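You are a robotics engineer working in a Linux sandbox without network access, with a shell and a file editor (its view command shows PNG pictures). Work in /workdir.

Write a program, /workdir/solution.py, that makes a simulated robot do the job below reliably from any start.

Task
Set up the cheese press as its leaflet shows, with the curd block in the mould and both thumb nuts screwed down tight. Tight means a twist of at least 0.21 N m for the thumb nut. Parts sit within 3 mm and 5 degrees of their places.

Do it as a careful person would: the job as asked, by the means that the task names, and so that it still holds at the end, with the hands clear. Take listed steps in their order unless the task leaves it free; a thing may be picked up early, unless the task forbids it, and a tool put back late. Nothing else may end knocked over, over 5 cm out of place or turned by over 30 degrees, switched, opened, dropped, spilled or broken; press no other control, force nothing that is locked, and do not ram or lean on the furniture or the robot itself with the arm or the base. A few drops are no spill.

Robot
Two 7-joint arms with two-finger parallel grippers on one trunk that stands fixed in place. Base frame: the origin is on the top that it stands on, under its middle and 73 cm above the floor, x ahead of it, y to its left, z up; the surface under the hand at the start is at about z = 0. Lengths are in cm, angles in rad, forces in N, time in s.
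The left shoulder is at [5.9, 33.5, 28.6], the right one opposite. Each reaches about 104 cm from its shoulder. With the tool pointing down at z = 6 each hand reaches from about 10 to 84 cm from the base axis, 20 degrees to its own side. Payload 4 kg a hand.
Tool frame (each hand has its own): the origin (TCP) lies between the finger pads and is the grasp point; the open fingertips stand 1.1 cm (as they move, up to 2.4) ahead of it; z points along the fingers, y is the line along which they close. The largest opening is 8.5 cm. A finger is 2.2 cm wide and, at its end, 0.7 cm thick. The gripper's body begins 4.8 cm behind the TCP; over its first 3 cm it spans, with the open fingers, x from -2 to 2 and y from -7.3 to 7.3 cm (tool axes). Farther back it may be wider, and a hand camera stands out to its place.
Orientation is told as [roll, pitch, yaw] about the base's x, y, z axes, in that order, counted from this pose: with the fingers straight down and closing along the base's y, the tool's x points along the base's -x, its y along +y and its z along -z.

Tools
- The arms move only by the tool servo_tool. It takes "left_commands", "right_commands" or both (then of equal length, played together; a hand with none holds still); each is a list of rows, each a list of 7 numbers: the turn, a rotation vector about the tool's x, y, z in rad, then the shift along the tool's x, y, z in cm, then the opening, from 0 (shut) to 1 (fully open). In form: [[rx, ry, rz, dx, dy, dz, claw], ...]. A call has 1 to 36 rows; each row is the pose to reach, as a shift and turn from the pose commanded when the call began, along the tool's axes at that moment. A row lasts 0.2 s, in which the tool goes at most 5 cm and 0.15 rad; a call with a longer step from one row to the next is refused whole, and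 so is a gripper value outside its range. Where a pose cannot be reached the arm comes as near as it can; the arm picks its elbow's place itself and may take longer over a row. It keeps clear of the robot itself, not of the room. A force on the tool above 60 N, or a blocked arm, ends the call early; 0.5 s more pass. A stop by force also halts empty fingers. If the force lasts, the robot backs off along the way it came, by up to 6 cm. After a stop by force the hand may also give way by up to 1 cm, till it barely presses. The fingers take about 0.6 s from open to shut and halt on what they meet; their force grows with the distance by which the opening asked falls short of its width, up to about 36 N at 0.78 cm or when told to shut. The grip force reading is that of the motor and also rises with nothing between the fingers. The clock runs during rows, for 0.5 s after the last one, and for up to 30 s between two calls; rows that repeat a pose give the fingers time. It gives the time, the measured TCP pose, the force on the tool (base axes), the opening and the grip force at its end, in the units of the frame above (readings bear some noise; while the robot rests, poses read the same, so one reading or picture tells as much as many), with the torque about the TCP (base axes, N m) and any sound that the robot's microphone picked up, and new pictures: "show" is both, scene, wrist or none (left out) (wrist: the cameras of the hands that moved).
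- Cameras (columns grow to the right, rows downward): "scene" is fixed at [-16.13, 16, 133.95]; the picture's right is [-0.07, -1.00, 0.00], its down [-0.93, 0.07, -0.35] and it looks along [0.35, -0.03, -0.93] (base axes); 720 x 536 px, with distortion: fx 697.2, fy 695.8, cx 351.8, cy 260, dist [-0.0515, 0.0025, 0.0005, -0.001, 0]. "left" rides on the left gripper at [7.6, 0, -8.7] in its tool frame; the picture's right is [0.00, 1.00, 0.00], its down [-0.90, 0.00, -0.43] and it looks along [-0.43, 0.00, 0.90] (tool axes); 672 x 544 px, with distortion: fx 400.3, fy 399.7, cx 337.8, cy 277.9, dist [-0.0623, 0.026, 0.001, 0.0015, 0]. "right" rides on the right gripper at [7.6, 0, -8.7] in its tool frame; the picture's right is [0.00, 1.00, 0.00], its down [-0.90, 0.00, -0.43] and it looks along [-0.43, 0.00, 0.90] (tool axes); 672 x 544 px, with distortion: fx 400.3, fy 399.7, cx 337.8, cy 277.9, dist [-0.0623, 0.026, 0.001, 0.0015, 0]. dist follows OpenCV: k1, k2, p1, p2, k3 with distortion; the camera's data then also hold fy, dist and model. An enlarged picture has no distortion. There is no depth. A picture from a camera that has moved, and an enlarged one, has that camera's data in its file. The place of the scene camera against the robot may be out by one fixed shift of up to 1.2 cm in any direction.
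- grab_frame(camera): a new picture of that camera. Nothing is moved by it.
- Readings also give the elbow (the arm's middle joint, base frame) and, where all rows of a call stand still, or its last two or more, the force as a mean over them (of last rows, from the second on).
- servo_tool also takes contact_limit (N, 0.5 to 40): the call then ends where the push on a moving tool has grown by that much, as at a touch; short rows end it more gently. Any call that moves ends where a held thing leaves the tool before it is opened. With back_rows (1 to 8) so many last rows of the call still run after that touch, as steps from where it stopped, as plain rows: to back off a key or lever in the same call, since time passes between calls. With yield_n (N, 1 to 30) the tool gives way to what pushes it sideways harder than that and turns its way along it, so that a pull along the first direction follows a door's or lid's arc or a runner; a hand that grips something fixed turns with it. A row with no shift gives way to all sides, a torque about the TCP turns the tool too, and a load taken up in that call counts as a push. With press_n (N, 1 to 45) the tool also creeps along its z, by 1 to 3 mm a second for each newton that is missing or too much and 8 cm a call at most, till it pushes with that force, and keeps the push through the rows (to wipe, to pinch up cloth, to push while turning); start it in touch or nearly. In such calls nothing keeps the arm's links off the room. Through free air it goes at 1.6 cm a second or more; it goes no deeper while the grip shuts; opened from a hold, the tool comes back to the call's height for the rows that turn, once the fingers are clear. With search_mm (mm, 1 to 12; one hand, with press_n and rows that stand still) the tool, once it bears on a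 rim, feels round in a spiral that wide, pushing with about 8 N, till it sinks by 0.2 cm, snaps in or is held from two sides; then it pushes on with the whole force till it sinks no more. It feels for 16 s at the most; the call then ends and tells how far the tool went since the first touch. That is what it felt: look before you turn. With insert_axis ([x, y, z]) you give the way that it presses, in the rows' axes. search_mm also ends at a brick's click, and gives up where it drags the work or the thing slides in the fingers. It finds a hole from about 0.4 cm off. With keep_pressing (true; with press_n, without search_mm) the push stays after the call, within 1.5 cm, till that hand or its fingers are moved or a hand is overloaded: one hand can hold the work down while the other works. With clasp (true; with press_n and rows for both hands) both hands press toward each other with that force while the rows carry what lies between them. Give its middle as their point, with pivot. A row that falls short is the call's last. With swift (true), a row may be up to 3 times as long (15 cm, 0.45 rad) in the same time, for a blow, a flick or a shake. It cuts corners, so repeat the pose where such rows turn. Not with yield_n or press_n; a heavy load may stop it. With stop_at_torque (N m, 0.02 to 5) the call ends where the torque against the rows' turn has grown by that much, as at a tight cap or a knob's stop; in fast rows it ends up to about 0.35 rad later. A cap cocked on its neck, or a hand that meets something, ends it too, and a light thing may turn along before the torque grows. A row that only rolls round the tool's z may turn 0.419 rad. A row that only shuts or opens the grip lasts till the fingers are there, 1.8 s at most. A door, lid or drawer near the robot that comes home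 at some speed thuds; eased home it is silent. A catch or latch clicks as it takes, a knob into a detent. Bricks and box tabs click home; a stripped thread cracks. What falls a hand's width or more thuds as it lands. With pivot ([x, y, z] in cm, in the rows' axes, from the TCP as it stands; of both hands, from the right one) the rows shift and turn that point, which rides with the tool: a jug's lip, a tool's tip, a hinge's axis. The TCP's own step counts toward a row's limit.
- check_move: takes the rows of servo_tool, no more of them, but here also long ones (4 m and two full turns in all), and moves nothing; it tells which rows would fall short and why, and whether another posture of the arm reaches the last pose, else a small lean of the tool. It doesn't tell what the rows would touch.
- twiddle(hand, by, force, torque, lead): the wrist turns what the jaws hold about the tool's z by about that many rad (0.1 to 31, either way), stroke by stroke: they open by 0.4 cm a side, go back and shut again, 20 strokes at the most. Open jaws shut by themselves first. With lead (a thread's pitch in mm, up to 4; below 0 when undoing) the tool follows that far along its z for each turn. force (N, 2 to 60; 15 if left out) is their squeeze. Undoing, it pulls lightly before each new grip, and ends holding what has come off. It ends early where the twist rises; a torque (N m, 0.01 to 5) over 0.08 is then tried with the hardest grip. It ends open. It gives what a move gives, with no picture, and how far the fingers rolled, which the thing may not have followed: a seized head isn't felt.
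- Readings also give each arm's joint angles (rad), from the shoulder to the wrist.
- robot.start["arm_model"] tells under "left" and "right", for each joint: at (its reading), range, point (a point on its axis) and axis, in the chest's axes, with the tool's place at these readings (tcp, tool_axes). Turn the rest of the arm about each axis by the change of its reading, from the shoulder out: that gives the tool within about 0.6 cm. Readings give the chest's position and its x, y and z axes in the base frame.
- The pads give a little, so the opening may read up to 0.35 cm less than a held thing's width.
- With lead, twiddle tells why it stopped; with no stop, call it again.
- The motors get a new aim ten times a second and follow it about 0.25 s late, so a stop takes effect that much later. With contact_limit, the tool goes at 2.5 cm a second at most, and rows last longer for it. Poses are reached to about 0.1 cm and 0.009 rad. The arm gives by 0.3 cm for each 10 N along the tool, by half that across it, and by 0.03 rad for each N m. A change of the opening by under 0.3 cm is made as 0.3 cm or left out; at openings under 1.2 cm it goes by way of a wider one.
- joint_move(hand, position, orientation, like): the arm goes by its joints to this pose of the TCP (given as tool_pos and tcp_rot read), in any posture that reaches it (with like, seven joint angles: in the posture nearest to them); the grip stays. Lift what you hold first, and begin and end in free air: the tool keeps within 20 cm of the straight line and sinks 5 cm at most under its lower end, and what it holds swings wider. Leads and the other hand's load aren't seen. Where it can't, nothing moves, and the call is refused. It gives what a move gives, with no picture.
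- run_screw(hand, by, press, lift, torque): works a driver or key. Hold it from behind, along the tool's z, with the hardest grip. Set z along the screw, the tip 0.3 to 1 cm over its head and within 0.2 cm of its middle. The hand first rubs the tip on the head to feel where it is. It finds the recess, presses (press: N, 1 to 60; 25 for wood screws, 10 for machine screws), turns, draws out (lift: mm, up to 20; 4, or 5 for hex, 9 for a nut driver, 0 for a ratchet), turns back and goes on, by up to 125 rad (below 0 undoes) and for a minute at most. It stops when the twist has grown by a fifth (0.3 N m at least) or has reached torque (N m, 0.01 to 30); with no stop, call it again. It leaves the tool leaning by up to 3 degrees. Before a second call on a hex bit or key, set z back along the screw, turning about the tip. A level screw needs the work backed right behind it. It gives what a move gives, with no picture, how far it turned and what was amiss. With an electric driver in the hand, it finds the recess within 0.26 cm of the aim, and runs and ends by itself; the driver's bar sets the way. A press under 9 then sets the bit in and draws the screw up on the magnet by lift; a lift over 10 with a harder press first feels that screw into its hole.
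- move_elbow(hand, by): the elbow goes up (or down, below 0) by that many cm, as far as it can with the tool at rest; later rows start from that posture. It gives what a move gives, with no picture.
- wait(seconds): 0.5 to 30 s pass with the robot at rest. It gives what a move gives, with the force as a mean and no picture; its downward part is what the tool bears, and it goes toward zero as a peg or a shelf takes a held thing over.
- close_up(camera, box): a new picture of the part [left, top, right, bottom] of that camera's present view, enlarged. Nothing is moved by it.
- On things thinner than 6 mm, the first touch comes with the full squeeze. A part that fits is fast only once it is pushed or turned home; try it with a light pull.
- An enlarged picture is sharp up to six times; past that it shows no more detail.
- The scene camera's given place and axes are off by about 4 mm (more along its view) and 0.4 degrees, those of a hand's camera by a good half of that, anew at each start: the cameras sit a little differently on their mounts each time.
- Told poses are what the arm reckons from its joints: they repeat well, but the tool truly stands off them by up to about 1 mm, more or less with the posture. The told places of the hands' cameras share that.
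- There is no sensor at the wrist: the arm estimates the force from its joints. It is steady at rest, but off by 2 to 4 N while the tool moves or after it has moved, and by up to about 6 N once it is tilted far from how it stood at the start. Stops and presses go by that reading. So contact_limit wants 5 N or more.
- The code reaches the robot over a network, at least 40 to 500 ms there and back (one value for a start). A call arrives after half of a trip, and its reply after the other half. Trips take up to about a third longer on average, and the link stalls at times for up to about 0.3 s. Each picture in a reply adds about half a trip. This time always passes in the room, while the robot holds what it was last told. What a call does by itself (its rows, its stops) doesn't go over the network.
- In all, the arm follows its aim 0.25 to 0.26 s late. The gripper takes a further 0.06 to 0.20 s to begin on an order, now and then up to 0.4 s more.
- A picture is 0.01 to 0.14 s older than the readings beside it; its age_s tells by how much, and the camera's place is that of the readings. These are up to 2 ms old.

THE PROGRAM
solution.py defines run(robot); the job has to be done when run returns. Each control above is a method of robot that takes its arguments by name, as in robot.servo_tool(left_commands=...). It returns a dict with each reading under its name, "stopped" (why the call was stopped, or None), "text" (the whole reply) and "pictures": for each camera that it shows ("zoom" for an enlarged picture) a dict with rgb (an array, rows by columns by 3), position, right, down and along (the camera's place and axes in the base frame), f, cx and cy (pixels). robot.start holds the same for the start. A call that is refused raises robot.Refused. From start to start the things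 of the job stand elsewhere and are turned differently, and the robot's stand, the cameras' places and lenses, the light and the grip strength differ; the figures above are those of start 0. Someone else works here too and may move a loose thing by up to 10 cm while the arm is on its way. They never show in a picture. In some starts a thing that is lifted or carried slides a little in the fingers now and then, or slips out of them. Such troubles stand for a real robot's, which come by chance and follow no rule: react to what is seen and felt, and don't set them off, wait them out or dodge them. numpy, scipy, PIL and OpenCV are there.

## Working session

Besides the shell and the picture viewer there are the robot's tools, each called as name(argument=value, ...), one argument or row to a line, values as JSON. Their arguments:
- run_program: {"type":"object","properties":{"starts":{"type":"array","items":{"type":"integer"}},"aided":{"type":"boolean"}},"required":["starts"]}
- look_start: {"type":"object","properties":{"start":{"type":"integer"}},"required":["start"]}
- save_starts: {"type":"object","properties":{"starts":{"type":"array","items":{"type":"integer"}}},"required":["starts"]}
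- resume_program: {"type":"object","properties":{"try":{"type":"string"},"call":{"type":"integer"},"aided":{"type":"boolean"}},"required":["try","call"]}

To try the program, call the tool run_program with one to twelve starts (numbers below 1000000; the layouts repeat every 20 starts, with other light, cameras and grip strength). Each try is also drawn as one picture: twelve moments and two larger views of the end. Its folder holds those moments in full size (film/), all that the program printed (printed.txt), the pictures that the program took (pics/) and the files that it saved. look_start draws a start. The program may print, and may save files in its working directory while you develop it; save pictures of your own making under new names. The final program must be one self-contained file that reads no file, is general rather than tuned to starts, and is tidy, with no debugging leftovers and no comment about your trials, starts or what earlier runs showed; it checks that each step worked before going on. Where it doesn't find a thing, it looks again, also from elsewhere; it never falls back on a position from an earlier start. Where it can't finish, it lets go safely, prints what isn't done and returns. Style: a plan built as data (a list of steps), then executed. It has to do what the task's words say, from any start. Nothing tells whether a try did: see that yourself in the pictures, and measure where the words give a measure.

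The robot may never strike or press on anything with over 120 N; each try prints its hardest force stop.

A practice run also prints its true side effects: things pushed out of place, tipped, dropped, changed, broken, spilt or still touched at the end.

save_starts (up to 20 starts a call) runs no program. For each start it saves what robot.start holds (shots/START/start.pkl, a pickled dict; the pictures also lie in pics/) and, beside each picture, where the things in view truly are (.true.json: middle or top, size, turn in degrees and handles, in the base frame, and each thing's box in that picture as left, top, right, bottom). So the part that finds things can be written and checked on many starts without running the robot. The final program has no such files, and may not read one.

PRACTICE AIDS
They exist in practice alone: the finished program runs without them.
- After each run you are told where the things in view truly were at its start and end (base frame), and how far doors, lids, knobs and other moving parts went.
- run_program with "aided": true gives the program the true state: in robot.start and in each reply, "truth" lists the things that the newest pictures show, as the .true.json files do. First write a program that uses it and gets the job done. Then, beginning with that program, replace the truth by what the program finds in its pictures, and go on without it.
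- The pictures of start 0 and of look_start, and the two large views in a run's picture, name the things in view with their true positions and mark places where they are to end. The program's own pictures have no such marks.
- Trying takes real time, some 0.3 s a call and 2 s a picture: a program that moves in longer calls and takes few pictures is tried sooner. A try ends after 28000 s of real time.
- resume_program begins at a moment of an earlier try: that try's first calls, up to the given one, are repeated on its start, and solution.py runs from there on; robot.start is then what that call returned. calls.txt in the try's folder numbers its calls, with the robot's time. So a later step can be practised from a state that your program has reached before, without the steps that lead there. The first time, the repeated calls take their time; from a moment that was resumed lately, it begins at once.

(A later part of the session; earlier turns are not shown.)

```bash
cd /workdir && cat src/i_job.py src/j_run.py
```

```text
# -------------------------------------------------------------------------------------------------------------- the job

TRIES = 12
TOUCH = 6.0
TIGHT, NIP = 0.22, 0.45
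FIRM = 3.5
NUT_NEARLY_DOWN = 16.36
HELD = (0.05, 0.1, 0.15, 1e-4, 1e-4, 0.005)
FEELERS = [vec(x, y, 0) for x, y in ((0, 0), (0.15, 0), (-0.15, 0), (0, 0.15), (0, -0.15), (0.33, 0), (-0.33, 0))]
LOOKOUTS = (
    {"left": (high_pose(33, 54, -90), high_pose(33, 34, -90)),
     "right": (high_pose(33, -28, 90), high_pose(33, -8, 90))},
    {"left": (high_pose(48, 40, 180), high_pose(45, 20, 90)),
     "right": (high_pose(48, -15, 180), high_pose(45, -5, -90))},
)


def poses_over(arm, point):
    """Poses from which a hand's camera sees a point from three sides."""
    away = unit((point - arm.shoulder) * (1, 1, 0))
    for yaw in np.radians((-90, 170, 70)) * arm.handed:
        rot = tool_rotation(yaw)
        upright = Pose(vec(*point[:2], 27) + 2 * rot[:, 0], rot)
        yield upright if arm.strain(upright) < 1 else Pose(upright.pos - 9 * away, turn(0.3 * np.cross(away, UP)) @ rot)


class Job:
    """The actions that the steps of the plan name. One arm works while the other stands aside."""

    def __init__(self, robot):
        self.link = Link(robot)
        self.arms = [Arm(self.link, side) for side in PARKED]
        self.arm, self.scene, self.shunned = self.arms[0], None, []
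        self.part = self.load = self.grip = self.in_hand = self.taken_from = None

    # -- moving and looking

    def travel(self, goal):
        """Take the working hand to a pose, as low as the things on the way allow, and round the trunk if need be."""
        arm = self.arm
        here, room = arm.pose, self.scene.room(but=self.load)
        load = self.load.kind.at(self.in_hand).skin(0.8) if self.load else None

        def gap(way):
            gaps = [room.gaps(pose, max(arm.opening, arm.width), load) for pose in way]
            return min(min(hard.min(), soft + 1.5) for hard, soft in gaps)

        def cost(corners):
            first, last = corners[0], corners[-1]
            across = [first, *arm.route(first, corners[1:], 2.0)]
            slopes = arm.route(here, [first], 2.0) + arm.route(last, [goal], 2.0)
            strain = max(map(arm.strain, across))
            return (0.01 * (first.pos[2] + last.pos[2]) + 0.2 * len(corners) + 2 * max(0, 2.3 - gap(across))
                    + 4 * max(0, 0.5 - gap(slopes)) + 2 * max(0, strain - 0.9) + 10 * max(0, strain - 1.1))

        ways = [[arm.raised(here, height), arm.raised(goal, height)]
                for height in np.arange(min(here.pos[2], goal.pos[2]), HIGH + 2.5, 2.5)]
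        if any(arm.off_trunk(end) is not end for end in (here, goal)):
            ways += [[first, arm.off_trunk(first), arm.off_trunk(last), last] for first, last in ways]
        arm.go(*([] if here.near(goal, 1.0, 0.1) else min(ways, key=cost)), goal)
        arm.settle(goal)

    def park(self):
        arm, goal = self.arm, self.arm.parked
        if not arm.pose.near(goal, 2, 0.2):
            if self.scene:
                self.travel(goal)
            else:
                arm.go(arm.raised(arm.pose, HIGH), goal)
        if abs(arm.read("joint angles")[2]) > 0.6:
            arm.unfold(goal)

    def work_with(self, arm):
        """Move the other arm out of the way; also straighten an elbow that has wandered."""
        if arm is not self.arm or abs(arm.read("joint angles")[2]) > 0.9:
            self.park()
        self.arm = arm

    def look_from(self, lookouts):
        views = []
        for arm in self.arms:
            for pose in lookouts[arm.side]:
                self.work_with(arm)
                arm.go(arm.raised(arm.pose, HIGH), pose)
                views.append(arm.look())
        return views

    def look_over(self, arm, point):
        self.work_with(arm)
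        room, views = self.scene.room(), []
        for pose in poses_over(arm, point):
            if arm.strain(pose) < 1.2 and room.gaps(pose, arm.opening)[0].min() > 2:
                self.travel(pose)
                views.append(arm.look())
        return views

    def find(self, kind, views, but=None):
        """The pose of a part in the views; while they do not show it, more are taken and added to them."""
        lookouts = list(LOOKOUTS)
        while True:
            found = self.scene.bench.search(kind, views, self.scene.bodies(but))
            if found:
                return found.body.pose
            if not lookouts:
                raise Trouble(f"the {kind.name} was not found")
            views += self.look_from(lookouts.pop(0))

    def find_again(self, part, seat):
        """Look for a part on the press, then round its last place, then everywhere."""
        scene = self.scene
        if scene.follow_on_press(part, seat, scene.base.views):
            return
        arm = min(self.arms, key=lambda arm: abs(norm(part.middle - arm.shoulder) - 48) - 8 * (arm is self.arm))
        views = scene.base.views + self.look_over(arm, part.middle)
        if not scene.follow(part, views, reach=22):
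            views += self.look_from(LOOKOUTS[0])
            part.pose, part.views = self.find(part.kind, views, but=part), views

    # -- handling one part

    def choose(self, part, seat):
        """The first of the fewest transfers that bring a part into its seat, and whether it is the only one.

        On the way the part may be set down at free spots: as it lies now, on its side, and upright.
        """
        scene, kind, room = self.scene, part.kind, self.scene.room(but=part)
        targets = [(scene.home(seat).shifted(UP * seat.drop), 0)]
        for axes in ([], [UP], compass(8) * kind.rolls, [part.pose.axis]):
            plan = planner(self.arms, kind, targets, room, self.shunned)
            stages = [scene.bench.resting(kind, spot, axis) for axis, spot in product(axes, scene.free_spots(part, 4))]
            targets = targets + [(stage, cost) for stage in stages if np.isfinite(cost := plan(stage).cost)]
            transfer = planner(self.arms, kind, targets, room, self.shunned)(part.pose)
            if transfer.arm:
                return transfer, not axes
        raise Trouble(f"no hand can take the {kind.name} where it lies")

    def holds(self):
        width = self.grip.width
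        return max(0.5 * width, width - 0.45) < self.arm.width < width + 0.3 and self.arm.read("grasp_force") > 1.5

    def close_on(self, grip):
        for squeeze in grip.squeezes:
            self.arm.set_opening(grip.width - squeeze)
            if self.arm.read("grasp_force") > FIRM:
                return
            self.arm.set_opening(grip.width + 0.4)

    def take(self, part, transfer):
        """Grip a part and lift it. Gives False if it no longer lies as the transfer was planned."""
        arm, kind, grip = transfer.arm, part.kind, transfer.grip
        self.work_with(arm)
        arm.opening = min(grip.width + grip.room, MAX_OPENING)
        self.shunned.append((arm.side, transfer.start @ transfer.grasp))
        self.travel((transfer.start @ transfer.grasp).backed(HOVER))
        view = arm.look()
        if not self.scene.follow(part, [view]):
            raise Trouble(f"the {kind.name} is not where it was")
        self.scene.refresh(view, but=part)
        start = same_pose_near(kind, part.pose, transfer.start)
        tool = start @ transfer.grasp
        if not start.near(transfer.start, 1.0, 0.2) or np.isinf(self.scene.room(but=part).crowding(tool, arm.opening)):
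            self.shunned.pop()
            return False
        arm.go(tool.backed(kind.height + 1))
        arm.feel(tool, 0.25, TOUCH + 2)
        if not arm.pose.near(tool, 0.3, 0.05):
            raise Trouble(f"the fingers met something on their way to the {kind.name}")
        arm.settle(tool)
        seen = fit(part.body, [arm.look()], self.scene.bodies(but=part), FLAT, 0.5)
        shift = kind.middle(seen.body.pose) - part.middle
        if seen.score < CONVINCING or norm(shift) > 0.5:
            raise Trouble(f"the {kind.name} is not between the fingers")
        self.close_on(grip)
        shift = shift * (seen.score > CLEAR) + tool.pos - arm.pose.pos
        self.in_hand = transfer.grasp.inverse().shifted(shift @ tool.rot * (1, 0, 1))
        self.load, self.grip, self.taken_from, part.views = part, grip, start, []
        if not self.holds():
            raise Trouble(f"the {kind.name} was not gripped well")
        free_above = np.isfinite(self.scene.room(but=part).crowding_up_to(tool, tool.shifted(UP * HOVER), arm.width))
        arm.go(tool.shifted(UP * 3) if free_above else tool.backed(HOVER), step=1.0)
        self.shunned.pop()
        return True

    def heading(self):
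        """A level frame at the tool, with y the way the fingers close."""
        tool = self.arm.pose
        return level(tool.pos, np.arctan2(-tool.rot[0, 1], tool.rot[1, 1]))

    def watch_load(self):
        """Take a picture and measure in it how far the load has slid down in the hand."""
        part, view, tool = self.load, self.arm.look(), self.arm.pose
        held, others = tool @ self.in_hand, self.scene.bodies(but=part)
        fits = [fit(part.kind.at(held.shifted(-UP * slide)), [view], others, HELD, 0.35, self.heading())
                for slide in (0, 0.5, 1)]
        seen = fits[np.argmax([seen.score for seen in fits] - vec(0, 0.06, 0.12))]
        if not self.holds() or seen.score < CONVINCING:
            raise Trouble(f"the {part.kind.name} has slipped")
        slide = held.pos[2] - seen.body.pose.pos[2]
        part.pose = held.shifted(-UP * slide * (slide > 0.2))
        self.in_hand = tool.inverse() @ part.pose
        return view

    def tool_for(self, target):
        return target @ self.in_hand.inverse()

    def lower(self, target, entry):
        """Lower the load gently from a height over its target; gives how far it stayed above it."""
        tool = self.tool_for(target)
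        if self.arm.strain(tool) > 1.2 or self.scene.room(but=self.load).gaps(tool, self.arm.width)[0].min() < -0.15:
            raise Trouble(f"the {self.load.kind.name} sits badly in the hand")
        self.arm.go(tool.shifted(UP * entry), step=1.0)
        self.arm.settle(tool.shifted(UP * entry))
        self.arm.feel(tool, 0.1, TOUCH)
        return self.arm.pose.pos[2] - tool.pos[2]

    def let_go(self):
        arm, part = self.arm, self.load
        part.pose, self.load = arm.pose @ self.in_hand, None
        arm.set_opening(self.grip.width + self.grip.release)
        arm.go(arm.pose.backed(HOVER), step=1.5)

    def put_down(self, target):
        self.travel(self.tool_for(target).shifted(UP * 3))
        self.watch_load()
        self.lower(target.shifted(UP * 0.03), 1.3)
        self.let_go()

    def insert(self, seat, like):
        """Line the load up with its guide by sight and lower it; where it catches, feel round."""
        scene, part, entry = self.scene, self.load, seat.mouth - seat.height - seat.drop

        def target():
            return same_pose_near(part.kind, scene.home(seat), like).shifted(UP * seat.drop)

        for feeler in FEELERS:
            over = self.tool_for(target()).shifted(UP * (entry + 4))
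            sides = [over.shifted(side * over.rot[:, 1]) for side in (seat.aside, -seat.aside)]
            self.travel(min(sides, key=self.arm.strain))
            view = self.watch_load()
            scene.follow_press(view, seat)
            if feeler.any():
                scene.follow_guide(view, seat)
            aim = target().shifted(self.heading().rot @ feeler)
            if self.lower(aim, entry + 1) < min(entry / 2, 0.5):
                return self.let_go()
            self.arm.go(self.tool_for(aim).shifted(UP * (entry + 4)), step=0.5)
        raise Trouble(f"the {part.kind.name} does not go in")

    def confirm(self, part, seat):
        """Check by sight that a part sits in its seat."""
        scene, view = self.scene, self.arm.look()
        part.pose = scene.home(seat)
        scene.follow_press(view, seat)
        scene.follow_guide(view, seat)
        part.pose = home = scene.home(seat)
        if not scene.follow_seated(part, view) or not part.pose.near(home, 0.35, 0.1):
            raise Trouble(f"the {part.kind.name} is not in its place")
        part.seat = seat

    def free_hand(self):
        """Set down whatever is held, by feel, since it may sit anyhow in the fingers; and back away."""
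        arm, part = self.arm, self.load
        if part and self.holds():
            room, grip, held = self.scene.room(but=part), self.grip, arm.pose @ self.in_hand
            places = [(pose, 0) for spot in self.scene.free_spots(part, 3) for axis in (UP, held.axis)
                      for pose in same_poses(part.kind, self.scene.bench.resting(part.kind, spot, axis))]
            _, target = easiest(arm, self.in_hand.inverse(), places, [grip.width + grip.release], room)
            tool = self.tool_for(target or self.taken_from)
            self.travel(tool.shifted(UP * 3.5))
            arm.feel(tool, 0.1, TOUCH)
            self.let_go()
        elif part:
            part.pose, self.load = self.scene.bench.resting(part.kind, level((arm.pose @ self.in_hand).pos), UP), None
            arm.set_opening(arm.width + 1.5)
        arm.move(arm.pose.backed(5), step=1.0)

    # -- the nuts

    def reach_nut(self, nut):
        """Bring open jaws round a nut on its rod, in line with the rod."""
        scene, grip = self.scene, GRIPS[NUT]
        transfer = planner(self.arms, NUT, [(nut.pose, 0)], scene.room(but=nut), leans=[0])(nut.pose)
        if not transfer.arm:
            raise Trouble("no hand can turn the thumb nut")
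        self.work_with(transfer.arm)
        self.arm.opening = grip.width + grip.room
        self.travel((transfer.start @ transfer.grasp).backed(5))
        view = self.arm.look()
        scene.follow_press(view, nut.seat)
        guess = scene.home(nut.seat).at_height(nut.pose.pos[2])
        seen = fit(NUT.at(guess), [view], scene.bodies(but=nut), (0.02, 0.02, 0.5, 1e-3, 1e-3, 1e-3), 0.7)
        if seen.score < CONVINCING:
            raise Trouble("the thumb nut is not on its rod")
        nut.pose = guess if seen.body.pose.near(guess, 0.35, 1) else guess.at_height(seen.body.pose.pos[2])
        tool = Pose(nut.pose.pos, transfer.start.rot) @ transfer.grasp
        self.arm.go(tool.backed(2))
        self.arm.feel(tool, 0.2, TOUCH + 2)
        self.arm.settle(tool)

    def twist(self, nut, angle, torque, squeeze):
        """Screw a nut down by an angle or until the twist has risen to a torque; tells whether it has."""
        reply = self.link.call("twiddle", hand=self.arm.side, by=float(angle), force=squeeze, torque=torque,
                               lead=10 * PITCH)
        self.arm.opening = self.arm.width
        nut.pose = nut.pose.shifted(-UP * PITCH * abs(reply["fingers rolled"]) / (2 * np.pi))
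        return "torque" in (reply["stopped"] or "")

    def travel_left(self, nut):
        """The angle by which a nut has still to turn before it comes near the collar."""
        return (nut.pose.pos[2] - self.scene.base.pose.pos[2] - NUT_NEARLY_DOWN) / PITCH * 2 * np.pi

    def leave_nut(self):
        self.arm.go(self.arm.pose.backed(5), step=1.0)

    # -- the steps

    def survey(self, kinds):
        for arm in self.arms:
            arm.go(arm.raised(arm.pose, HIGH))
            arm.unfold(arm.parked)
        views = []
        for lookouts in LOOKOUTS:
            views += self.look_from(lookouts)
            found = find_bench(views)
            if found:
                break
        else:
            raise Trouble("the base of the press was not found")
        self.scene = scene = Scene(*found)
        for arm in self.arms[::-1]:
            views += self.look_over(arm, scene.base.pose.pos)
            scene.move_base(calibrate(scene.base.body, [view for view in views if view.eye is arm.eye], arm.eye).pose)
        for kind in kinds:
            scene.add(Part(kind, self.find(kind, views), list(views)))

    def stack(self, kind, seat):
        """Bring a part into its seat, by way of a free spot where one grasp cannot do it."""
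        if self.part:
            self.find_again(self.part, seat)
        self.part = part = self.part or self.scene.loose(kind)
        for _ in range(TRIES):
            if part.seat:
                self.part = None
                return
            transfer, direct = self.choose(part, seat)
            if not self.take(part, transfer):
                continue
            if direct:
                self.insert(seat, transfer.target)
                self.confirm(part, seat)
            else:
                self.put_down(transfer.target)
        raise Trouble(f"the {kind.name} could not be brought to its place")

    def run_down(self, seat):
        """Screw a nut down until it is just short of the collar, so that the bar stays level."""
        nut = self.scene.seated(seat)
        for _ in range(TRIES):
            self.reach_nut(nut)
            down = self.travel_left(nut) < 1 or self.twist(nut, min(self.travel_left(nut), 13), TIGHT, squeeze=15)
            self.leave_nut()
            if down:
                return
        raise Trouble("the thumb nut does not run down its rod")

    def tighten(self, seat):
        """Turn a nut until it has felt tight twice running, and give it a last nip."""
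        nut, felt = self.scene.seated(seat), 0
        self.reach_nut(nut)
        for _ in range(TRIES):
            felt = felt + 1 if self.twist(nut, np.pi, TIGHT, squeeze=60) else 0
            if felt == 2:
                if self.travel_left(nut) > 3 * np.pi:
                    raise Trouble("the thumb nut binds before it is down")
                self.twist(nut, np.pi, NIP, squeeze=60)
                return self.leave_nut()
        raise Trouble("the thumb nut does not come tight")

    def stand_clear(self):
        self.park()

    def recover(self):
        """After a trouble: empty the hand, and look again for the base."""
        self.free_hand()
        if self.scene:
            self.scene.find_base(self.look_over(self.arm, self.scene.base.pose.pos))

    def perform(self, step):
        for attempt in range(TRIES):
            try:
                if attempt:
                    self.recover()
                return step.action(self, *step.arguments)
            except Trouble as trouble:
                print(f"{step.name}: {trouble}")
        raise Trouble(f"{TRIES} tries failed")

    def give_up(self):
        for action in (self.free_hand, self.park):
            try:
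                action()
            except Exception as trouble:
                print(f"While standing clear: {trouble}")


# ------------------------------------------------------------------------------------------------------------- the plan

@dataclass(frozen=True)
class Step:
    name: str
    action: object
    arguments: tuple = ()


NUT_SEATS = [Seat(17.05, ROD_TOP, y=y) for y in RODS]

PLAN = [
    Step("find the parts", Job.survey, ((BAR, DISH, STAND, MOULD, LID, NUT, NUT, CURD, BLOCK, COLLAR, COLLAR),)),
    Step("whey dish between the pins of the base", Job.stack, (DISH, Seat(SLAB_TOP, 3.8))),
    Step("draining stand into the dish", Job.stack, (STAND, Seat(3.4, 4.8, DISH, play=0.1))),
    Step("mould into the stand", Job.stack, (MOULD, Seat(3.9, 5.8, STAND, play=0.1))),
    Step("curd block into the mould", Job.stack, (CURD, Seat(3.9, 9.5, MOULD, drop=3.0))),
    Step("lid onto the curd", Job.stack, (LID, Seat(7.9, 9.5, MOULD, play=0.15))),
    Step("pressing block over the lid's knob", Job.stack, (BLOCK, Seat(9.5, 10.7, LID, play=0.15))),
    Step("cross bar over the rods", Job.stack, (BAR, Seat(13.5, ROD_TOP, aside=5))),
    *(Step("collar onto a rod", Job.stack, (COLLAR, Seat(15.1, ROD_TOP, y=y, drop=0.2))) for y in RODS),
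    *(Step("thumb nut onto a rod", Job.stack, (NUT, seat)) for seat in NUT_SEATS),
    *(Step("run a thumb nut down", Job.run_down, (seat,)) for seat in NUT_SEATS),
    *(Step("tighten a thumb nut", Job.tighten, (seat,)) for seat in NUT_SEATS[::-1]),
    *(Step("make sure that a thumb nut is still tight", Job.tighten, (seat,)) for seat in NUT_SEATS[::-1]),
    Step("take the hands clear", Job.stand_clear),
]


def run(robot):
    job = Job(robot)
    for number, step in enumerate(PLAN):
        try:
            job.perform(step)
        except Exception as trouble:
            job.give_up()
            print(f"Stopped: {trouble}. Not done: {'; '.join(left.name for left in PLAN[number:])}.")
            return
    print("The cheese press is set up and both thumb nuts are tight.")
```

```bash
cd /workdir && cat src/f_arm.py src/g_plan.py; cat dev/probe.py dev/ev.py; diff <(cat src/*.py) dev/final_v1.py
```

```text
# ----------------------------------------------------------------------------------------------------------------- arms

MAX_OPENING = 8.5
HIGH = 36.0


def fingertip(opening):
    """How far the fingertips stand ahead of the TCP."""
    return np.sqrt(5.715 ** 2 - (opening / 2 - 0.49) ** 2) - 3.25


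def finger_solids(opening):
    half, tip = opening / 2, fingertip(opening)
    links = ((1.12, half, half + 0.8, tip - 1.2, tip), (1.12, half, half + 1.4, tip - 3.9, tip - 1.2),
             (1.5, half, half + 2.2, tip - 4.6, tip - 3.7), (2.0, half - 1.2, 4.9 + 0.57 * half, tip - 6.4, tip - 4.4),
             (2.0, 0, 6.3 + 0.24 * half, -9.5, tip - 6.2))
    return tuple(Box((-x, min(side * near, side * far), low), (x, max(side * near, side * far), high))
                 for x, near, far, low, high in links for side in (-1, 1))


WRIST = (Box((-3.0, -3.8, -9.0), (3.0, 3.8, -6.2)), Tube(0, 4.3, -15.0, -8.5), Tube(0, 4.8, -36.0, -15.0),
         Box((3.5, -1.6, -12.5), (10.3, 1.6, -7.9)), Box((-6.2, -2.0, -14.5), (-3.5, 2.0, -8.5)),
         Box((3.5, -4.7, -18.5), (7.6, 4.7, -14.5)))


def tool_rotation(yaw, swing=(0, 0, 0)):
    return turn(vec(*swing)) @ turn(UP * yaw) @ TOOL_DOWN


def split_rotation(rot):
    """A tool's rotation as its yaw and its swing away from straight down."""
    swing = turn_between(-UP, rot[:, 2])
    return Pose(np.zeros(3), turn(-swing) @ rot @ TOOL_DOWN).yaw, swing


def high_pose(x, y, degrees):
    return Pose(vec(x, y, HIGH), tool_rotation(np.radians(degrees)))


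PARKED = {"left": high_pose(30, 58, -90), "right": high_pose(30, -38, 90)}


class Link:
    """Calls the robot and keeps its newest readings."""

    def __init__(self, robot):
        self.robot, self.readings = robot, robot.start

    def call(self, control, **arguments):
        try:
            reply = getattr(self.robot, control)(**arguments)
        except self.robot.Refused as refusal:
            raise Trouble(f"{control} was refused: {refusal}") from refusal
        if "left_tool_pos" in reply:
            self.readings = reply
        return reply


class Arm:
    UPPER, FORE, HAND, EASY_SPAN = 42.1, 31.4, 30.95, 69.0

    def __init__(self, link, side):
        self.link, self.side = link, side
        start = link.robot.start
        model = start["arm_model"][side]
        self.shoulder = vec(*model["point"][0][:2], model["point"][1][2]) + start["chest position"]
        self.parked, self.other_hand = PARKED[side], next(pose.pos for other, pose in PARKED.items() if other != side)
        self.handed = -np.sign(model["axis"][0][2])
        self.opening = min(self.width, MAX_OPENING)
        self.eye = Eye()

    def read(self, name):
        return self.link.readings[f"{self.side}_{name}"]

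    @property
    def width(self):
        return self.read("grip_width")

    @property
    def pose(self):
        turned = Rotation.from_euler("xyz", self.read("tcp_rot")).as_matrix()
        return Pose(vec(*self.read("tool_pos")), turned @ TOOL_DOWN)

    def bearing(self, pose):
        reach = pose.pos - self.HAND * pose.axis - self.shoulder
        return np.arctan2(reach[1], reach[0])

    def posture(self, pose):
        """Joint angles, with the elbow up, for a pose; and the distance from shoulder to wrist."""
        reach = pose.pos - self.HAND * pose.axis - self.shoulder
        span, bearing = norm(reach), self.bearing(pose)
        bend = np.arccos(np.clip((span ** 2 - self.UPPER ** 2 - self.FORE ** 2) / (2 * self.UPPER * self.FORE), -1, 1))
        lean = np.arccos(reach[2] / span) - np.arctan2(self.FORE * np.sin(bend), self.UPPER + self.FORE * np.cos(bend))
        across = vec(-np.sin(bearing), np.cos(bearing), 0)
        forearm = turn(across * (lean + bend)) @ UP
        hinge = unit(np.cross(forearm, pose.axis))
        twist = np.arctan2(np.cross(across, hinge) @ forearm, across @ hinge)
        roll = np.arctan2(np.cross(hinge, pose.rot[:, 1]) @ pose.axis, hinge @ pose.rot[:, 1])
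        return vec(-self.handed * bearing, lean, 0, bend, self.handed * twist, np.arccos(forearm @ pose.axis),
                   wrap(self.handed * roll + np.pi)), span

    def strain(self, pose):
        """0 for an easy pose, 1 or more for one at the arm's limits or too near the parked other arm."""
        joints, span = self.posture(pose)
        hand = (pose.pos - np.outer((0, self.HAND), pose.axis))[:, :2]
        to_hand, to_shoulder = (norm(hand - point[:2]).min() for point in (self.other_hand, self.shoulder * (1, -1, 1)))
        return max(0, (26.5 - span) / 2.2, (span - 65) / 7, (abs(joints[6]) - 2.3) / 0.45, (joints[5] - 1.8) / 0.17,
                   (0.6 - joints[5]) / 0.3, (abs(joints[4]) - 1.3) / 0.7, (abs(joints[0]) - 1.5) / 0.5,
                   (32 - to_hand) / 9, (20 - to_shoulder) / 5)

    def raised(self, pose, height):
        """The pose at a height or above it, drawn toward the shoulder where it would be out of reach there."""
        if pose.pos[2] >= height:
            return pose
        pose = pose.at_height(height)
        reach = pose.pos - self.HAND * pose.axis - self.shoulder
        excess = norm(reach[:2]) - np.sqrt(self.EASY_SPAN ** 2 - reach[2] ** 2)
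        return pose.shifted(-unit(reach * (1, 1, 0)) * max(excess, 0))

    def off_trunk(self, pose):
        """The pose, moved ahead as far as it takes for the hand and the wrist to pass in front of the trunk."""
        lacking = 15 - min(pose.pos[0], pose.backed(self.HAND).pos[0])
        return pose.shifted(vec(lacking, 0, 0)) if lacking > 0 else pose

    def route(self, here, goals, step):
        """Poses a row apart, through the goals. The wrist turns the way that its stops allow."""
        poses, roll = [], self.read("joint angles")[6]
        for goal in goals:
            (yaw, swing), (goal_yaw, goal_swing) = split_rotation(here.rot), split_rotation(goal.rot)
            spin, swept = wrap(goal_yaw - yaw), wrap(self.bearing(goal) - self.bearing(here))
            if abs(spin) > 0.1 or abs(swept) > 0.1:
                wanted = self.posture(goal)[0][6]
                spins = spin + 2 * np.pi * vec(-1, 0, 1)
                spin = spins[np.abs(roll - self.handed * (spins - swept) - wanted).argmin()]
            roll -= self.handed * (spin - swept)
            shift, sway = goal.pos - here.pos, goal_swing - swing
            count = int(max(norm(shift) / step, (abs(spin) + norm(sway)) / 0.14)) + 1
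            poses += [Pose(here.pos + shift * u, tool_rotation(yaw + spin * u, swing + sway * u))
                      for u in [*np.arange(1, count + 1) / count, 1]]
            here = goal
        return poses

    def rows(self, start, poses):
        return [np.r_[Rotation.from_matrix(start.rot.T @ pose.rot).as_rotvec(), start.into(pose.pos),
                      self.opening / MAX_OPENING].tolist() for pose in poses]

    def play(self, poses, **options):
        """Run through the poses; gives the reason if the robot stopped on the way."""
        start = self.pose
        for first in range(0, len(poses), 36):
            piece = poses[first:first + 36]
            reply = self.link.call("servo_tool", **{f"{self.side}_commands": self.rows(start, piece)}, **options)
            start = piece[-1]
            if reply["stopped"] or not self.pose.near(start, 0.9, 0.1):
                return reply["stopped"] or "a pose on the way is out of its reach"
        return None

    def move(self, *goals, step=3.5, **options):
        return self.play(self.route(self.pose, goals, step), **options)

    def go(self, *goals, step=3.5):
        stopped = self.move(*goals, step=step)
        if stopped:
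            raise Trouble(f"the {self.side} hand was stopped: {stopped}")

    def feel(self, goal, step, limit):
        """Go slowly toward a goal until something is in the way. A single stop may be the force reading's noise."""
        for _ in range(2):
            stopped = self.move(goal, step=step, contact_limit=limit)
            if stopped and "force" not in stopped:
                raise Trouble(f"the {self.side} hand was stopped: {stopped}")
            if not stopped or self.pose.near(goal, 0.15, 1):
                return

    def set_opening(self, opening):
        self.opening = float(np.clip(opening, 0, MAX_OPENING))
        self.play([self.pose] * 3)

    def unfold(self, goal):
        """Go by the joints to a pose in free air, into the posture with the elbow up, if the arm finds a way."""
        with suppress(Trouble):
            self.link.call("joint_move", hand=self.side, position=[*map(float, goal.pos)],
                           orientation=[*map(float, Rotation.from_matrix(goal.rot @ TOOL_DOWN).as_euler("xyz"))],
                           like=[*map(float, self.posture(goal)[0])])

    def settle(self, goal):
        """Take out what is left of the way to a goal."""
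        if not self.pose.near(goal, 0.04, 0.004):
            self.go(goal)
        if not self.pose.near(goal, 0.4, 0.04):
            raise Trouble(f"the {self.side} hand fell short by {norm(self.pose.pos - goal.pos):.1f} cm")

    def look(self):
        picture = self.link.call("grab_frame", camera=self.side)["pictures"][self.side]
        self.eye.compare(self.pose, vec(*picture["position"]))
        return View(picture, self.eye, [Body(finger_solids(self.width), self.pose)])


# ------------------------------------------------------------------------------------------------------ choosing grasps

@dataclass(frozen=True)
class Grip:
    """How a kind of part is held: the fingertips stand at tip_height on it and stay above its ledge.

    room and release are added to the opening for taking and letting go; offset is from the part's axis.
    The jaws close by each of the squeezes in turn until the grip is firm enough.
    """
    width: float
    tip_height: float
    ledge: float = 0.0
    room: float = 1.7
    release: float = 1.0
    offset: float = 0.0
    squeezes: tuple = (MAX_OPENING,)


GRIPS = {
    DISH: Grip(0.3, 0.7, ledge=0.4, room=2.0, offset=4.72),
    STAND: Grip(7.3, 1.3, ledge=1.1, room=1.2, release=0.7),
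    MOULD: Grip(6.2, 3.6),
    CURD: Grip(5.2, 2.9, squeezes=(0.25, 0.3, 0.35, 0.4, 0.45)),
    LID: Grip(2.0, 1.5, ledge=0.8),
    BLOCK: Grip(3.8, 2.0),
    BAR: Grip(3.2, 0.25),
    COLLAR: Grip(2.4, 0.2),
    NUT: Grip(3.2, 0.4),
}
LEANS = (0, 0.25, -0.25, 0.45, -0.45, 0.62, -0.62)
TIPPING_LEANS = (0.95, -0.95, 1.57, -1.57, 2.19, -2.19, 2.52, -2.52, 3.14)
HOVER = 9.0
TO_CAMERA = unit(vec(7.6, 0, -8.7))


def grasp_pose(kind, lean, side=1):
    """The tool's pose in a part's frame, leaning about the line along which the fingers close."""
    grip = GRIPS[kind]
    rot = turn(UP * (0 if kind.round else np.pi / 2)) @ TOOL_DOWN @ turn(vec(0, lean, 0))
    if abs(np.cos(lean)) < 0.1:
        return Pose(UP * kind.height / 2, rot).backed(fingertip(grip.width) - min(kind.radius - 0.4, 1.5))
    to_corner = np.clip(1.4 * rot[2, 0], -0.7, 0.7) * np.sign(rot[2, 2])
    height = max(grip.tip_height, grip.ledge + 0.2 + (1.12 - abs(to_corner)) * abs(rot[2, 0]))
    touch = vec(0, side * grip.offset, height if abs(lean) < np.pi / 2 else kind.height - height)
    return Pose(touch - rot @ vec(to_corner, 0, fingertip(grip.width)), rot)


def grasps(kind, leans):
    """The ways to hold a part, as cost, grip and grasp. One that lies on its side may also be held by its ends."""
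    grip = GRIPS[kind]
    for lean, side in product(leans or LEANS + TIPPING_LEANS * kind.rolls, (1, -1) if grip.offset else (1,)):
        yield 0.8 * abs(np.sin(lean)), grip, grasp_pose(kind, lean, side)
    for roll in (np.pi / 2, -np.pi / 2) * (kind.rolls and not leans):
        grasp = Pose(UP * kind.height / 2, turn(vec(roll, 0, 0)))
        yield 1.5, replace(grip, width=kind.height), grasp.backed(fingertip(kind.height) - 0.6 * kind.radius)


def same_poses(kind, pose, either_way_up=False):
    """The poses in which a part looks the same."""
    if kind.round:
        heading = np.arctan2(pose.axis[1], pose.axis[0]) if pose.tilt > 0.05 else 0.0
        pose = Pose(pose.pos, turn(turn_between(UP, pose.axis)) @ turn(UP * heading))
    poses = [pose @ level((0, 0, 0), spin) for spin in np.arange(0, 6.2, np.pi / 12 if kind.round else np.pi)]
    return poses + [spun @ Pose(UP * kind.height, turn(vec(0, np.pi, 0))) for spun in poses if either_way_up]


def same_pose_near(kind, pose, like):
    return min(same_poses(kind, pose, kind.reversible), key=like.angle_to)


@lru_cache(maxsize=None)
def hand_shape(opening):
    fingers = finger_solids(opening)
    skins = [solid.skin(0.8 if solid in fingers[:4] else 2.0) for solid in fingers + WRIST]
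    return fingers + WRIST, np.vstack(skins)


class Room:
    """The things that a hand has to keep clear of. The soft ones may be brushed if need be."""

    def __init__(self, hard, soft, rods):
        self.hard, self.soft, self.rods, self.rod_skin = hard, soft, rods, rods.skin(0.7)

    def gaps(self, tool, opening, load=None):
        """The distance from the hand, with the points of its load, to each hard thing and to the soft ones."""
        solids, skin = hand_shape(round(opening, 1))
        points = tool.out(skin if load is None else np.vstack([skin, load]))
        near = [body for body in self.hard if body.distance(tool.pos - np.outer((0, 12, 24), tool.axis)).min() < 16]
        to_rods = min(self.rods.distance(points).min(), Body(solids, tool).distance(self.rod_skin).min())
        return vec(to_rods, *(body.distance(points).min() for body in near)), self.soft.distance(points).min()

    def crowding(self, tool, opening):
        hard, soft = self.gaps(tool, opening)
        if hard.min() < 0.03:
            return np.inf
        return (np.maximum(1.3 - hard, 0) ** 2).sum() + 0.4 * max(1.5 - soft, 0)

    def crowding_up_to(self, tool, above, opening):
        return max(self.crowding(way, opening) for way in (above, above.shifted((tool.pos - above.pos) / 2)))


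@dataclass
class Transfer:
    """An arm, its grip and grasp of a part, and the part's poses before and after."""
    cost: float
    arm: Arm = None
    grip: Grip = None
    grasp: Pose = None
    start: Pose = None
    target: Pose = None


def easiest(arm, grasp, poses, openings, room, shunned=(), placing=True):
    """Of a part's poses, each given with a cost, the one that is cheapest for an arm with a grasp; and its cost.

    The hand should be upright and unstrained, with its camera looking down. A part is always brought in
    from straight above, but it may be drawn out along the tool where there is no room above it.
    """
    options = []
    for pose, cost in poses:
        tool = pose @ grasp
        if tool.axis[2] < -0.5:
            ways = [tool, tool.backed(HOVER), tool.shifted(UP * (HOVER + 5 * placing))]
            strain = max(arm.strain(way) for way in ways)
            if strain < 1:
                cost += 1.5 * strain ** 2 + 0.4 * (np.pi - tool.tilt) + 0.15 * abs(arm.posture(tool)[0][6]) / np.pi
                cost += (1.5 + placing) * max(0, 0.7 - tool.rot[2] @ TO_CAMERA)
                cost += 0.004 * norm(tool.pos - arm.pose.pos) + 0.03 * tool.angle_to(arm.pose)
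                cost += sum(side == arm.side and tool.near(failed, 3, 0.3) for side, failed in shunned)
                options.append((cost, pose, ways))
    best = np.inf, None
    for cost, pose, (tool, backed, above) in sorted(options, key=lambda option: option[0]):
        if cost < best[0]:
            cost += max(room.crowding(tool, opening) for opening in openings)
        if cost < best[0]:
            upward = room.crowding_up_to(tool, above, max(openings))
            cost += 0.3 * max(room.crowding(backed, max(openings)), upward if placing else min(upward, 10))
        best = min(best, (cost, pose), key=lambda option: option[0])
    return best


def planner(arms, kind, targets, room, shunned=(), leans=None):
    """A function that gives the easiest transfer of a part from a pose to one of the targets, which have costs."""
    holds = list(product(grasps(kind, leans), arms))
    ends = [(end, cost) for target, cost in targets for end in same_poses(kind, target)]

    @lru_cache(maxsize=None)
    def landing(index):
        (_, grip, grasp), arm = holds[index]
        return easiest(arm, grasp, ends, (grip.width, grip.width + grip.release), room, shunned)

    def plan(pose):
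        best, starts = Transfer(np.inf), [(start, 0) for start in same_poses(kind, pose, kind.reversible)]
        for index, ((cost, grip, grasp), arm) in enumerate(holds):
            if cost < best.cost:
                openings = grip.width, grip.width + grip.room
                effort, start = easiest(arm, grasp, starts, openings, room, shunned, placing=False)
                cost += effort
            if cost < best.cost:
                effort, target = landing(index)
                if cost + effort < best.cost:
                    best = Transfer(cost + effort, arm, grip, grasp, start, target)
        return best

    return plan


# ---- development probe
import time as _time
_N={'whey dish':'whey dish','draining stand':'draining stand','mould':'cheese mould','curd block':'curd block','lid':'mould lid','pressing block':'pressing block','cross bar':'cross bar','collar':'spacer collar','thumb nut':'thumb nut','base':'cheese press base'}
_S=dict(truth=[],n=0,job=None,sights=[],seen={})
_log=open('log.txt','w')
def _p(*a):
    j=_S['job']; print(f"[{_S['n']} t{j.link.readings['time']:.0f}]",*a,file=_log,flush=True)
_r=lambda v,n=2:np.round(v,n).tolist()
_call=Link.call
def _c(self,control,**kw):
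    r=_call(self,control,**kw); _S['n']+=1
    if control=='grab_frame':
        _S['truth']=r.get('truth',[]); _S['pic']=_S['n']
    if r.get('stopped'): _p('  STOP',control,r['stopped'][:90],'F',r.get(_S['job'].arm.side+'_force'))
    if 'out of reach' in r.get('text',''): _p('  REACH',[l[:200] for l in r['text'].split('\n') if 'out of reach' in l],r[_S['job'].arm.side+'_joint angles'])
    if r.get('sound') or 'sound' in r.get('text',''): _p('  SOUND',[l for l in r['text'].split('\n') if 'sound' in l])
    return r
Link.call=_c
def _err(part):
    T=[t for t in _S['truth'] if t['name']==_N[part.kind.name] and 'tilt' in t]
    s=f"{part.kind.name} at {_r(part.middle,1)} tilt {np.degrees(part.pose.tilt):.0f}"
    if T:
        t=min(T,key=lambda t:norm(part.middle-t['centre'])); s+=f" err {_r(part.middle-t['centre'])} ttilt {t['tilt']}"
        if not part.kind.round: s+=f" dyaw {(np.degrees(part.pose.yaw)-t['yaw']-90+90)%180-90:.1f}"
    return s
_fit=fit; _sight=sight; _ev=[]
def fit(body,*a,**k):
    s=_fit(body,*a,**k); _S['sights'].append([body.pose,s,None]); return s
def sight(*a,**k):
    s=_sight(*a,**k); _S['sights'][-1][2]=s.score; return s
def _sc(n=4): return ' '.join(f"{s.score:.2f}{'' if c is None or c>s.score-.01 else '(%.2f)'%c}/{s.extent}/{norm(s.body.pose.pos-p.pos):.2f}" for p,s,c in _S['sights'][:n])+(f' +{len(_S["sights"])-n}' if len(_S['sights'])>n else '')
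_look=Arm.look
def _l(self):
    import pickle
    v=_look(self); j=_S['job']; T=lambda p:(p.pos,p.rot)
    if j.scene:
        _ev.append(dict(call=_S['n'],side=self.side,tool=T(self.pose),w=self.read('grip_width'),seat=T(self.eye.seat),cast=self.eye.cast,offset=self.eye.offset,truth=_S['truth'],board=T(j.scene.bench.board.pose),
            parts=[(p.kind.name,T(p.pose),bool(p.seat)) for p in j.scene.parts],load=j.scene.parts.index(j.load) if j.load else None,in_hand=T(j.in_hand) if j.load else None,by=__import__('sys')._getframe(1).f_code.co_name))
        pickle.dump(_ev,open('events.pkl','wb'))
    return v
Arm.look=_l
def _wrap(cls,name,after):
    f=getattr(cls,name)
    def g(self,*a,**k):
        keep=_S['sights']; _S['sights']=[]
        try: r=f(self,*a,**k)
        except Trouble as e:
            if not getattr(e,'told',0): _p('TROUBLE in',name,e,_sc()); e.told=1
            raise
        after(self,r,*a); _S['sights']=keep; return r
    setattr(cls,name,g)
_init=Job.__init__
def _i(self,robot): _S['job']=self; _init(self,robot)
Job.__init__=_i
_D=lambda x:int(round(np.degrees(x)))
def _tr(T):
    a,b=T.start@T.grasp,T.target@T.grasp
    return f"{T.arm.side} cost {T.cost:.1f} yaw {_D(split_rotation(a.rot)[0])}>{_D(split_rotation(b.rot)[0])} lean {180-_D(a.tilt)}>{180-_D(b.tilt)} to {_r(T.target.pos,1)}"
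_wrap(Job,'survey',lambda s,r,*a:_p('survey',[(_r(x.eye.seat.pos),_r(x.eye.cast)) for x in s.arms],'; '.join(f"{p.kind.name} {_r(p.middle,1)} t{_D(p.pose.tilt)}" for p in s.scene.parts)))
_wrap(Job,'choose',lambda s,r,part,seat:_p('CHOOSE',part.kind.name,_tr(r[0]),'direct' if r[1] else 'RELAY'))
_wrap(Job,'take',lambda s,r,part,T:_p(' take',r,'w',s.arm.read('grip_width'),s.arm.read('grasp_force'),_sc(1),'j3',s.arm.read('joint angles')[2]))
_wrap(Job,'watch_load',lambda s,r,*a:_p('  load',_err(s.load),_sc()))
_wrap(Job,'lower',lambda s,r,*a:_p(f'  lower left {r:.2f} F',s.arm.read('force')))
_wrap(Job,'confirm',lambda s,r,part,seat:_p(' confirm',_err(part),'off',_r(part.pose.pos-s.scene.home(seat).pos)))
_wrap(Job,'reach_nut',lambda s,r,nut:_p(' reach',s.arm.side,_err(nut),_sc()))
_wrap(Job,'twist',lambda s,r,nut,ang,T:_p(f' twist {ang:.1f}',T,r,s.link.readings['fingers rolled']))
_wrap(Job,'find_again',lambda s,r,part,seat:_p(' found again',_err(part)))
_wrap(Job,'free_hand',lambda s,r:_p(' hand freed'))
_wrap(Scene,'follow',lambda s,r,part,*a:_p('  follow',r,_err(part),_sc(2)))
_wrap(Scene,'follow_press',lambda s,r,v,seat:_p('  base',_err(s.base).split('err')[-1],'%.2f'%max(x[1].score for x in _S['sights'][:5]),(_S['sights'].__delitem__(slice(5)),_sc())[1]))
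_wrap(Scene,'follow_seated',lambda s,r,part,v:_p('  seated',r,_err(part),_sc()))
PLAN=[replace(step,action=getattr(Job,step.action.__name__)) for step in PLAN]
_wrap(Scene,'find_base',lambda s,r,v:_p(' BASE again',_err(s.base),_sc(1)))
_wrap(Scene,'follow_on_press',lambda s,r,part,*a:_p(' on press',r,bool(part.seat),_err(part),_sc(3)))
import sys; sys.path.insert(0,'/workdir/dev')
from common import *
S=loadsrc('abcdefghi')
KN={k.name:k for k in (S.BASE,*S.GRIPS)}
TN={'whey dish':'whey dish','draining stand':'draining stand','mould':'cheese mould','curd block':'curd block','lid':'mould lid','pressing block':'pressing block','cross bar':'cross bar','collar':'spacer collar','thumb nut':'thumb nut','base':'cheese press base'}
class Ev:
    def __init__(s,d,f,run):
        s.__dict__.update(d); s.file=f; s.run=run; P=lambda t:S.Pose(*t)
        s.tool=P(d['tool']); s.parts=[S.Part(KN[n],P(p),[],seat or None) for n,p,seat in d['parts']]
        s.scene=S.Scene(S.Bench(S.BOARD.at(P(d['board']))),s.parts[0].pose); s.scene.parts=s.parts; s.scene.base=s.parts[0]
        if s.load is not None: s.load=s.parts[s.load]; s.in_hand=P(s.in_hand); s.load.pose=s.tool@s.in_hand
        s._v=None
    @property
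    def view(s):
        if s._v is None: s._v=S.View(pic(s.file),S.Eye(S.Pose(*s.seat),s.cast,getattr(s,"offset",(0,0,0))),[S.Body(S.finger_solids(s.w),s.tool)])
        return s._v
    def true(s,kind,near):
        T=[t for t in s.truth if t['name']==TN[kind.name] and 'tilt' in t]
        return min(T,key=lambda t:S.norm(near-t['centre'])) if T else None
def events(run):
    run=glob.glob(f'/workdir/runs/{run}*')[0] if not run.startswith('/') else run
    fs=sorted(glob.glob(run+'/pics/*_left.png')+glob.glob(run+'/pics/*_right.png'),key=lambda f:int(os.path.basename(f).split('_')[0]))
    fs=[f for f in fs if not os.path.basename(f).startswith('000')]
    E=pickle.load(open(run+'/events.pkl','rb'))
    return [Ev(d,f,os.path.basename(run)) for d,f in zip(E,fs[len(fs)-len(E):])]
41,44d40
< def compass(count):
<     return [vec(np.cos(angle), np.sin(angle), 0) for angle in np.arange(count) * 2 * np.pi / count]
< 
< 
396,401d391
< def fit_widely(body, views, others, leeway, reach):
<     """The best of several fits, begun round about where the body is thought to be."""
<     starts = [body.pose, *(body.pose.shifted(0.45 * reach * way) for way in compass(4))]
<     return max((fit(body.at(pose), views, others, leeway, reach) for pose in starts), key=lambda seen: seen.score)
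< 
< 
403,406c393
<     """Find both a level body and the true seat of a camera, from several of its views. Gives the body.
< 
<     The views disagree until the seat is known, so the body's edges are first sought in each view by itself.
<     """
---
>     """Find both a level body and the true seat of a camera, from several of its views. Gives the body."""
408,411c395,397
<     guesses = [fit_widely(body, [view], [], (2, 2, 0.4, 0.008, 0.008, 0.1), 1.3).body for view in views]
<     for reach, doubt in ((0.15, 2.0), (0.15, 0.5), (0.3, 0.2), (0.2, 0.12), (0.1, 0.06), (0.08, 0.05), (0.08, 0.05)):
<         scales = [view.scale(body.pose.pos) for view in views]
<         edges = [find_edges(view, guess, max(2.0, reach * scale)) for view, guess, scale in zip(views, guesses, scales)]
---
>     for reach in (0.8, 0.6, 0.4, 0.3, 0.2, 0.1, 0.08, 0.08):
>         reaches = [max(2.0, reach * view.scale(body.pose.pos)) for view in views]
>         edges = [find_edges(view, body, px) for view, px in zip(views, reaches)]
417c403
<         widths = np.concatenate([np.full(len(e.weights), max(1.2, doubt * scale)) for e, scale in zip(edges, scales)])
---
>         widths = np.concatenate([np.full(len(e.weights), 0.6 * px) for e, px in zip(edges, reaches)])
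420d405
<         guesses = guesses if doubt > 1 else [body] * len(views)
505a491,494
> 
> 
> def compass(count):
>     return [vec(np.cos(angle), np.sin(angle), 0) for angle in np.arange(count) * 2 * np.pi / count]
```

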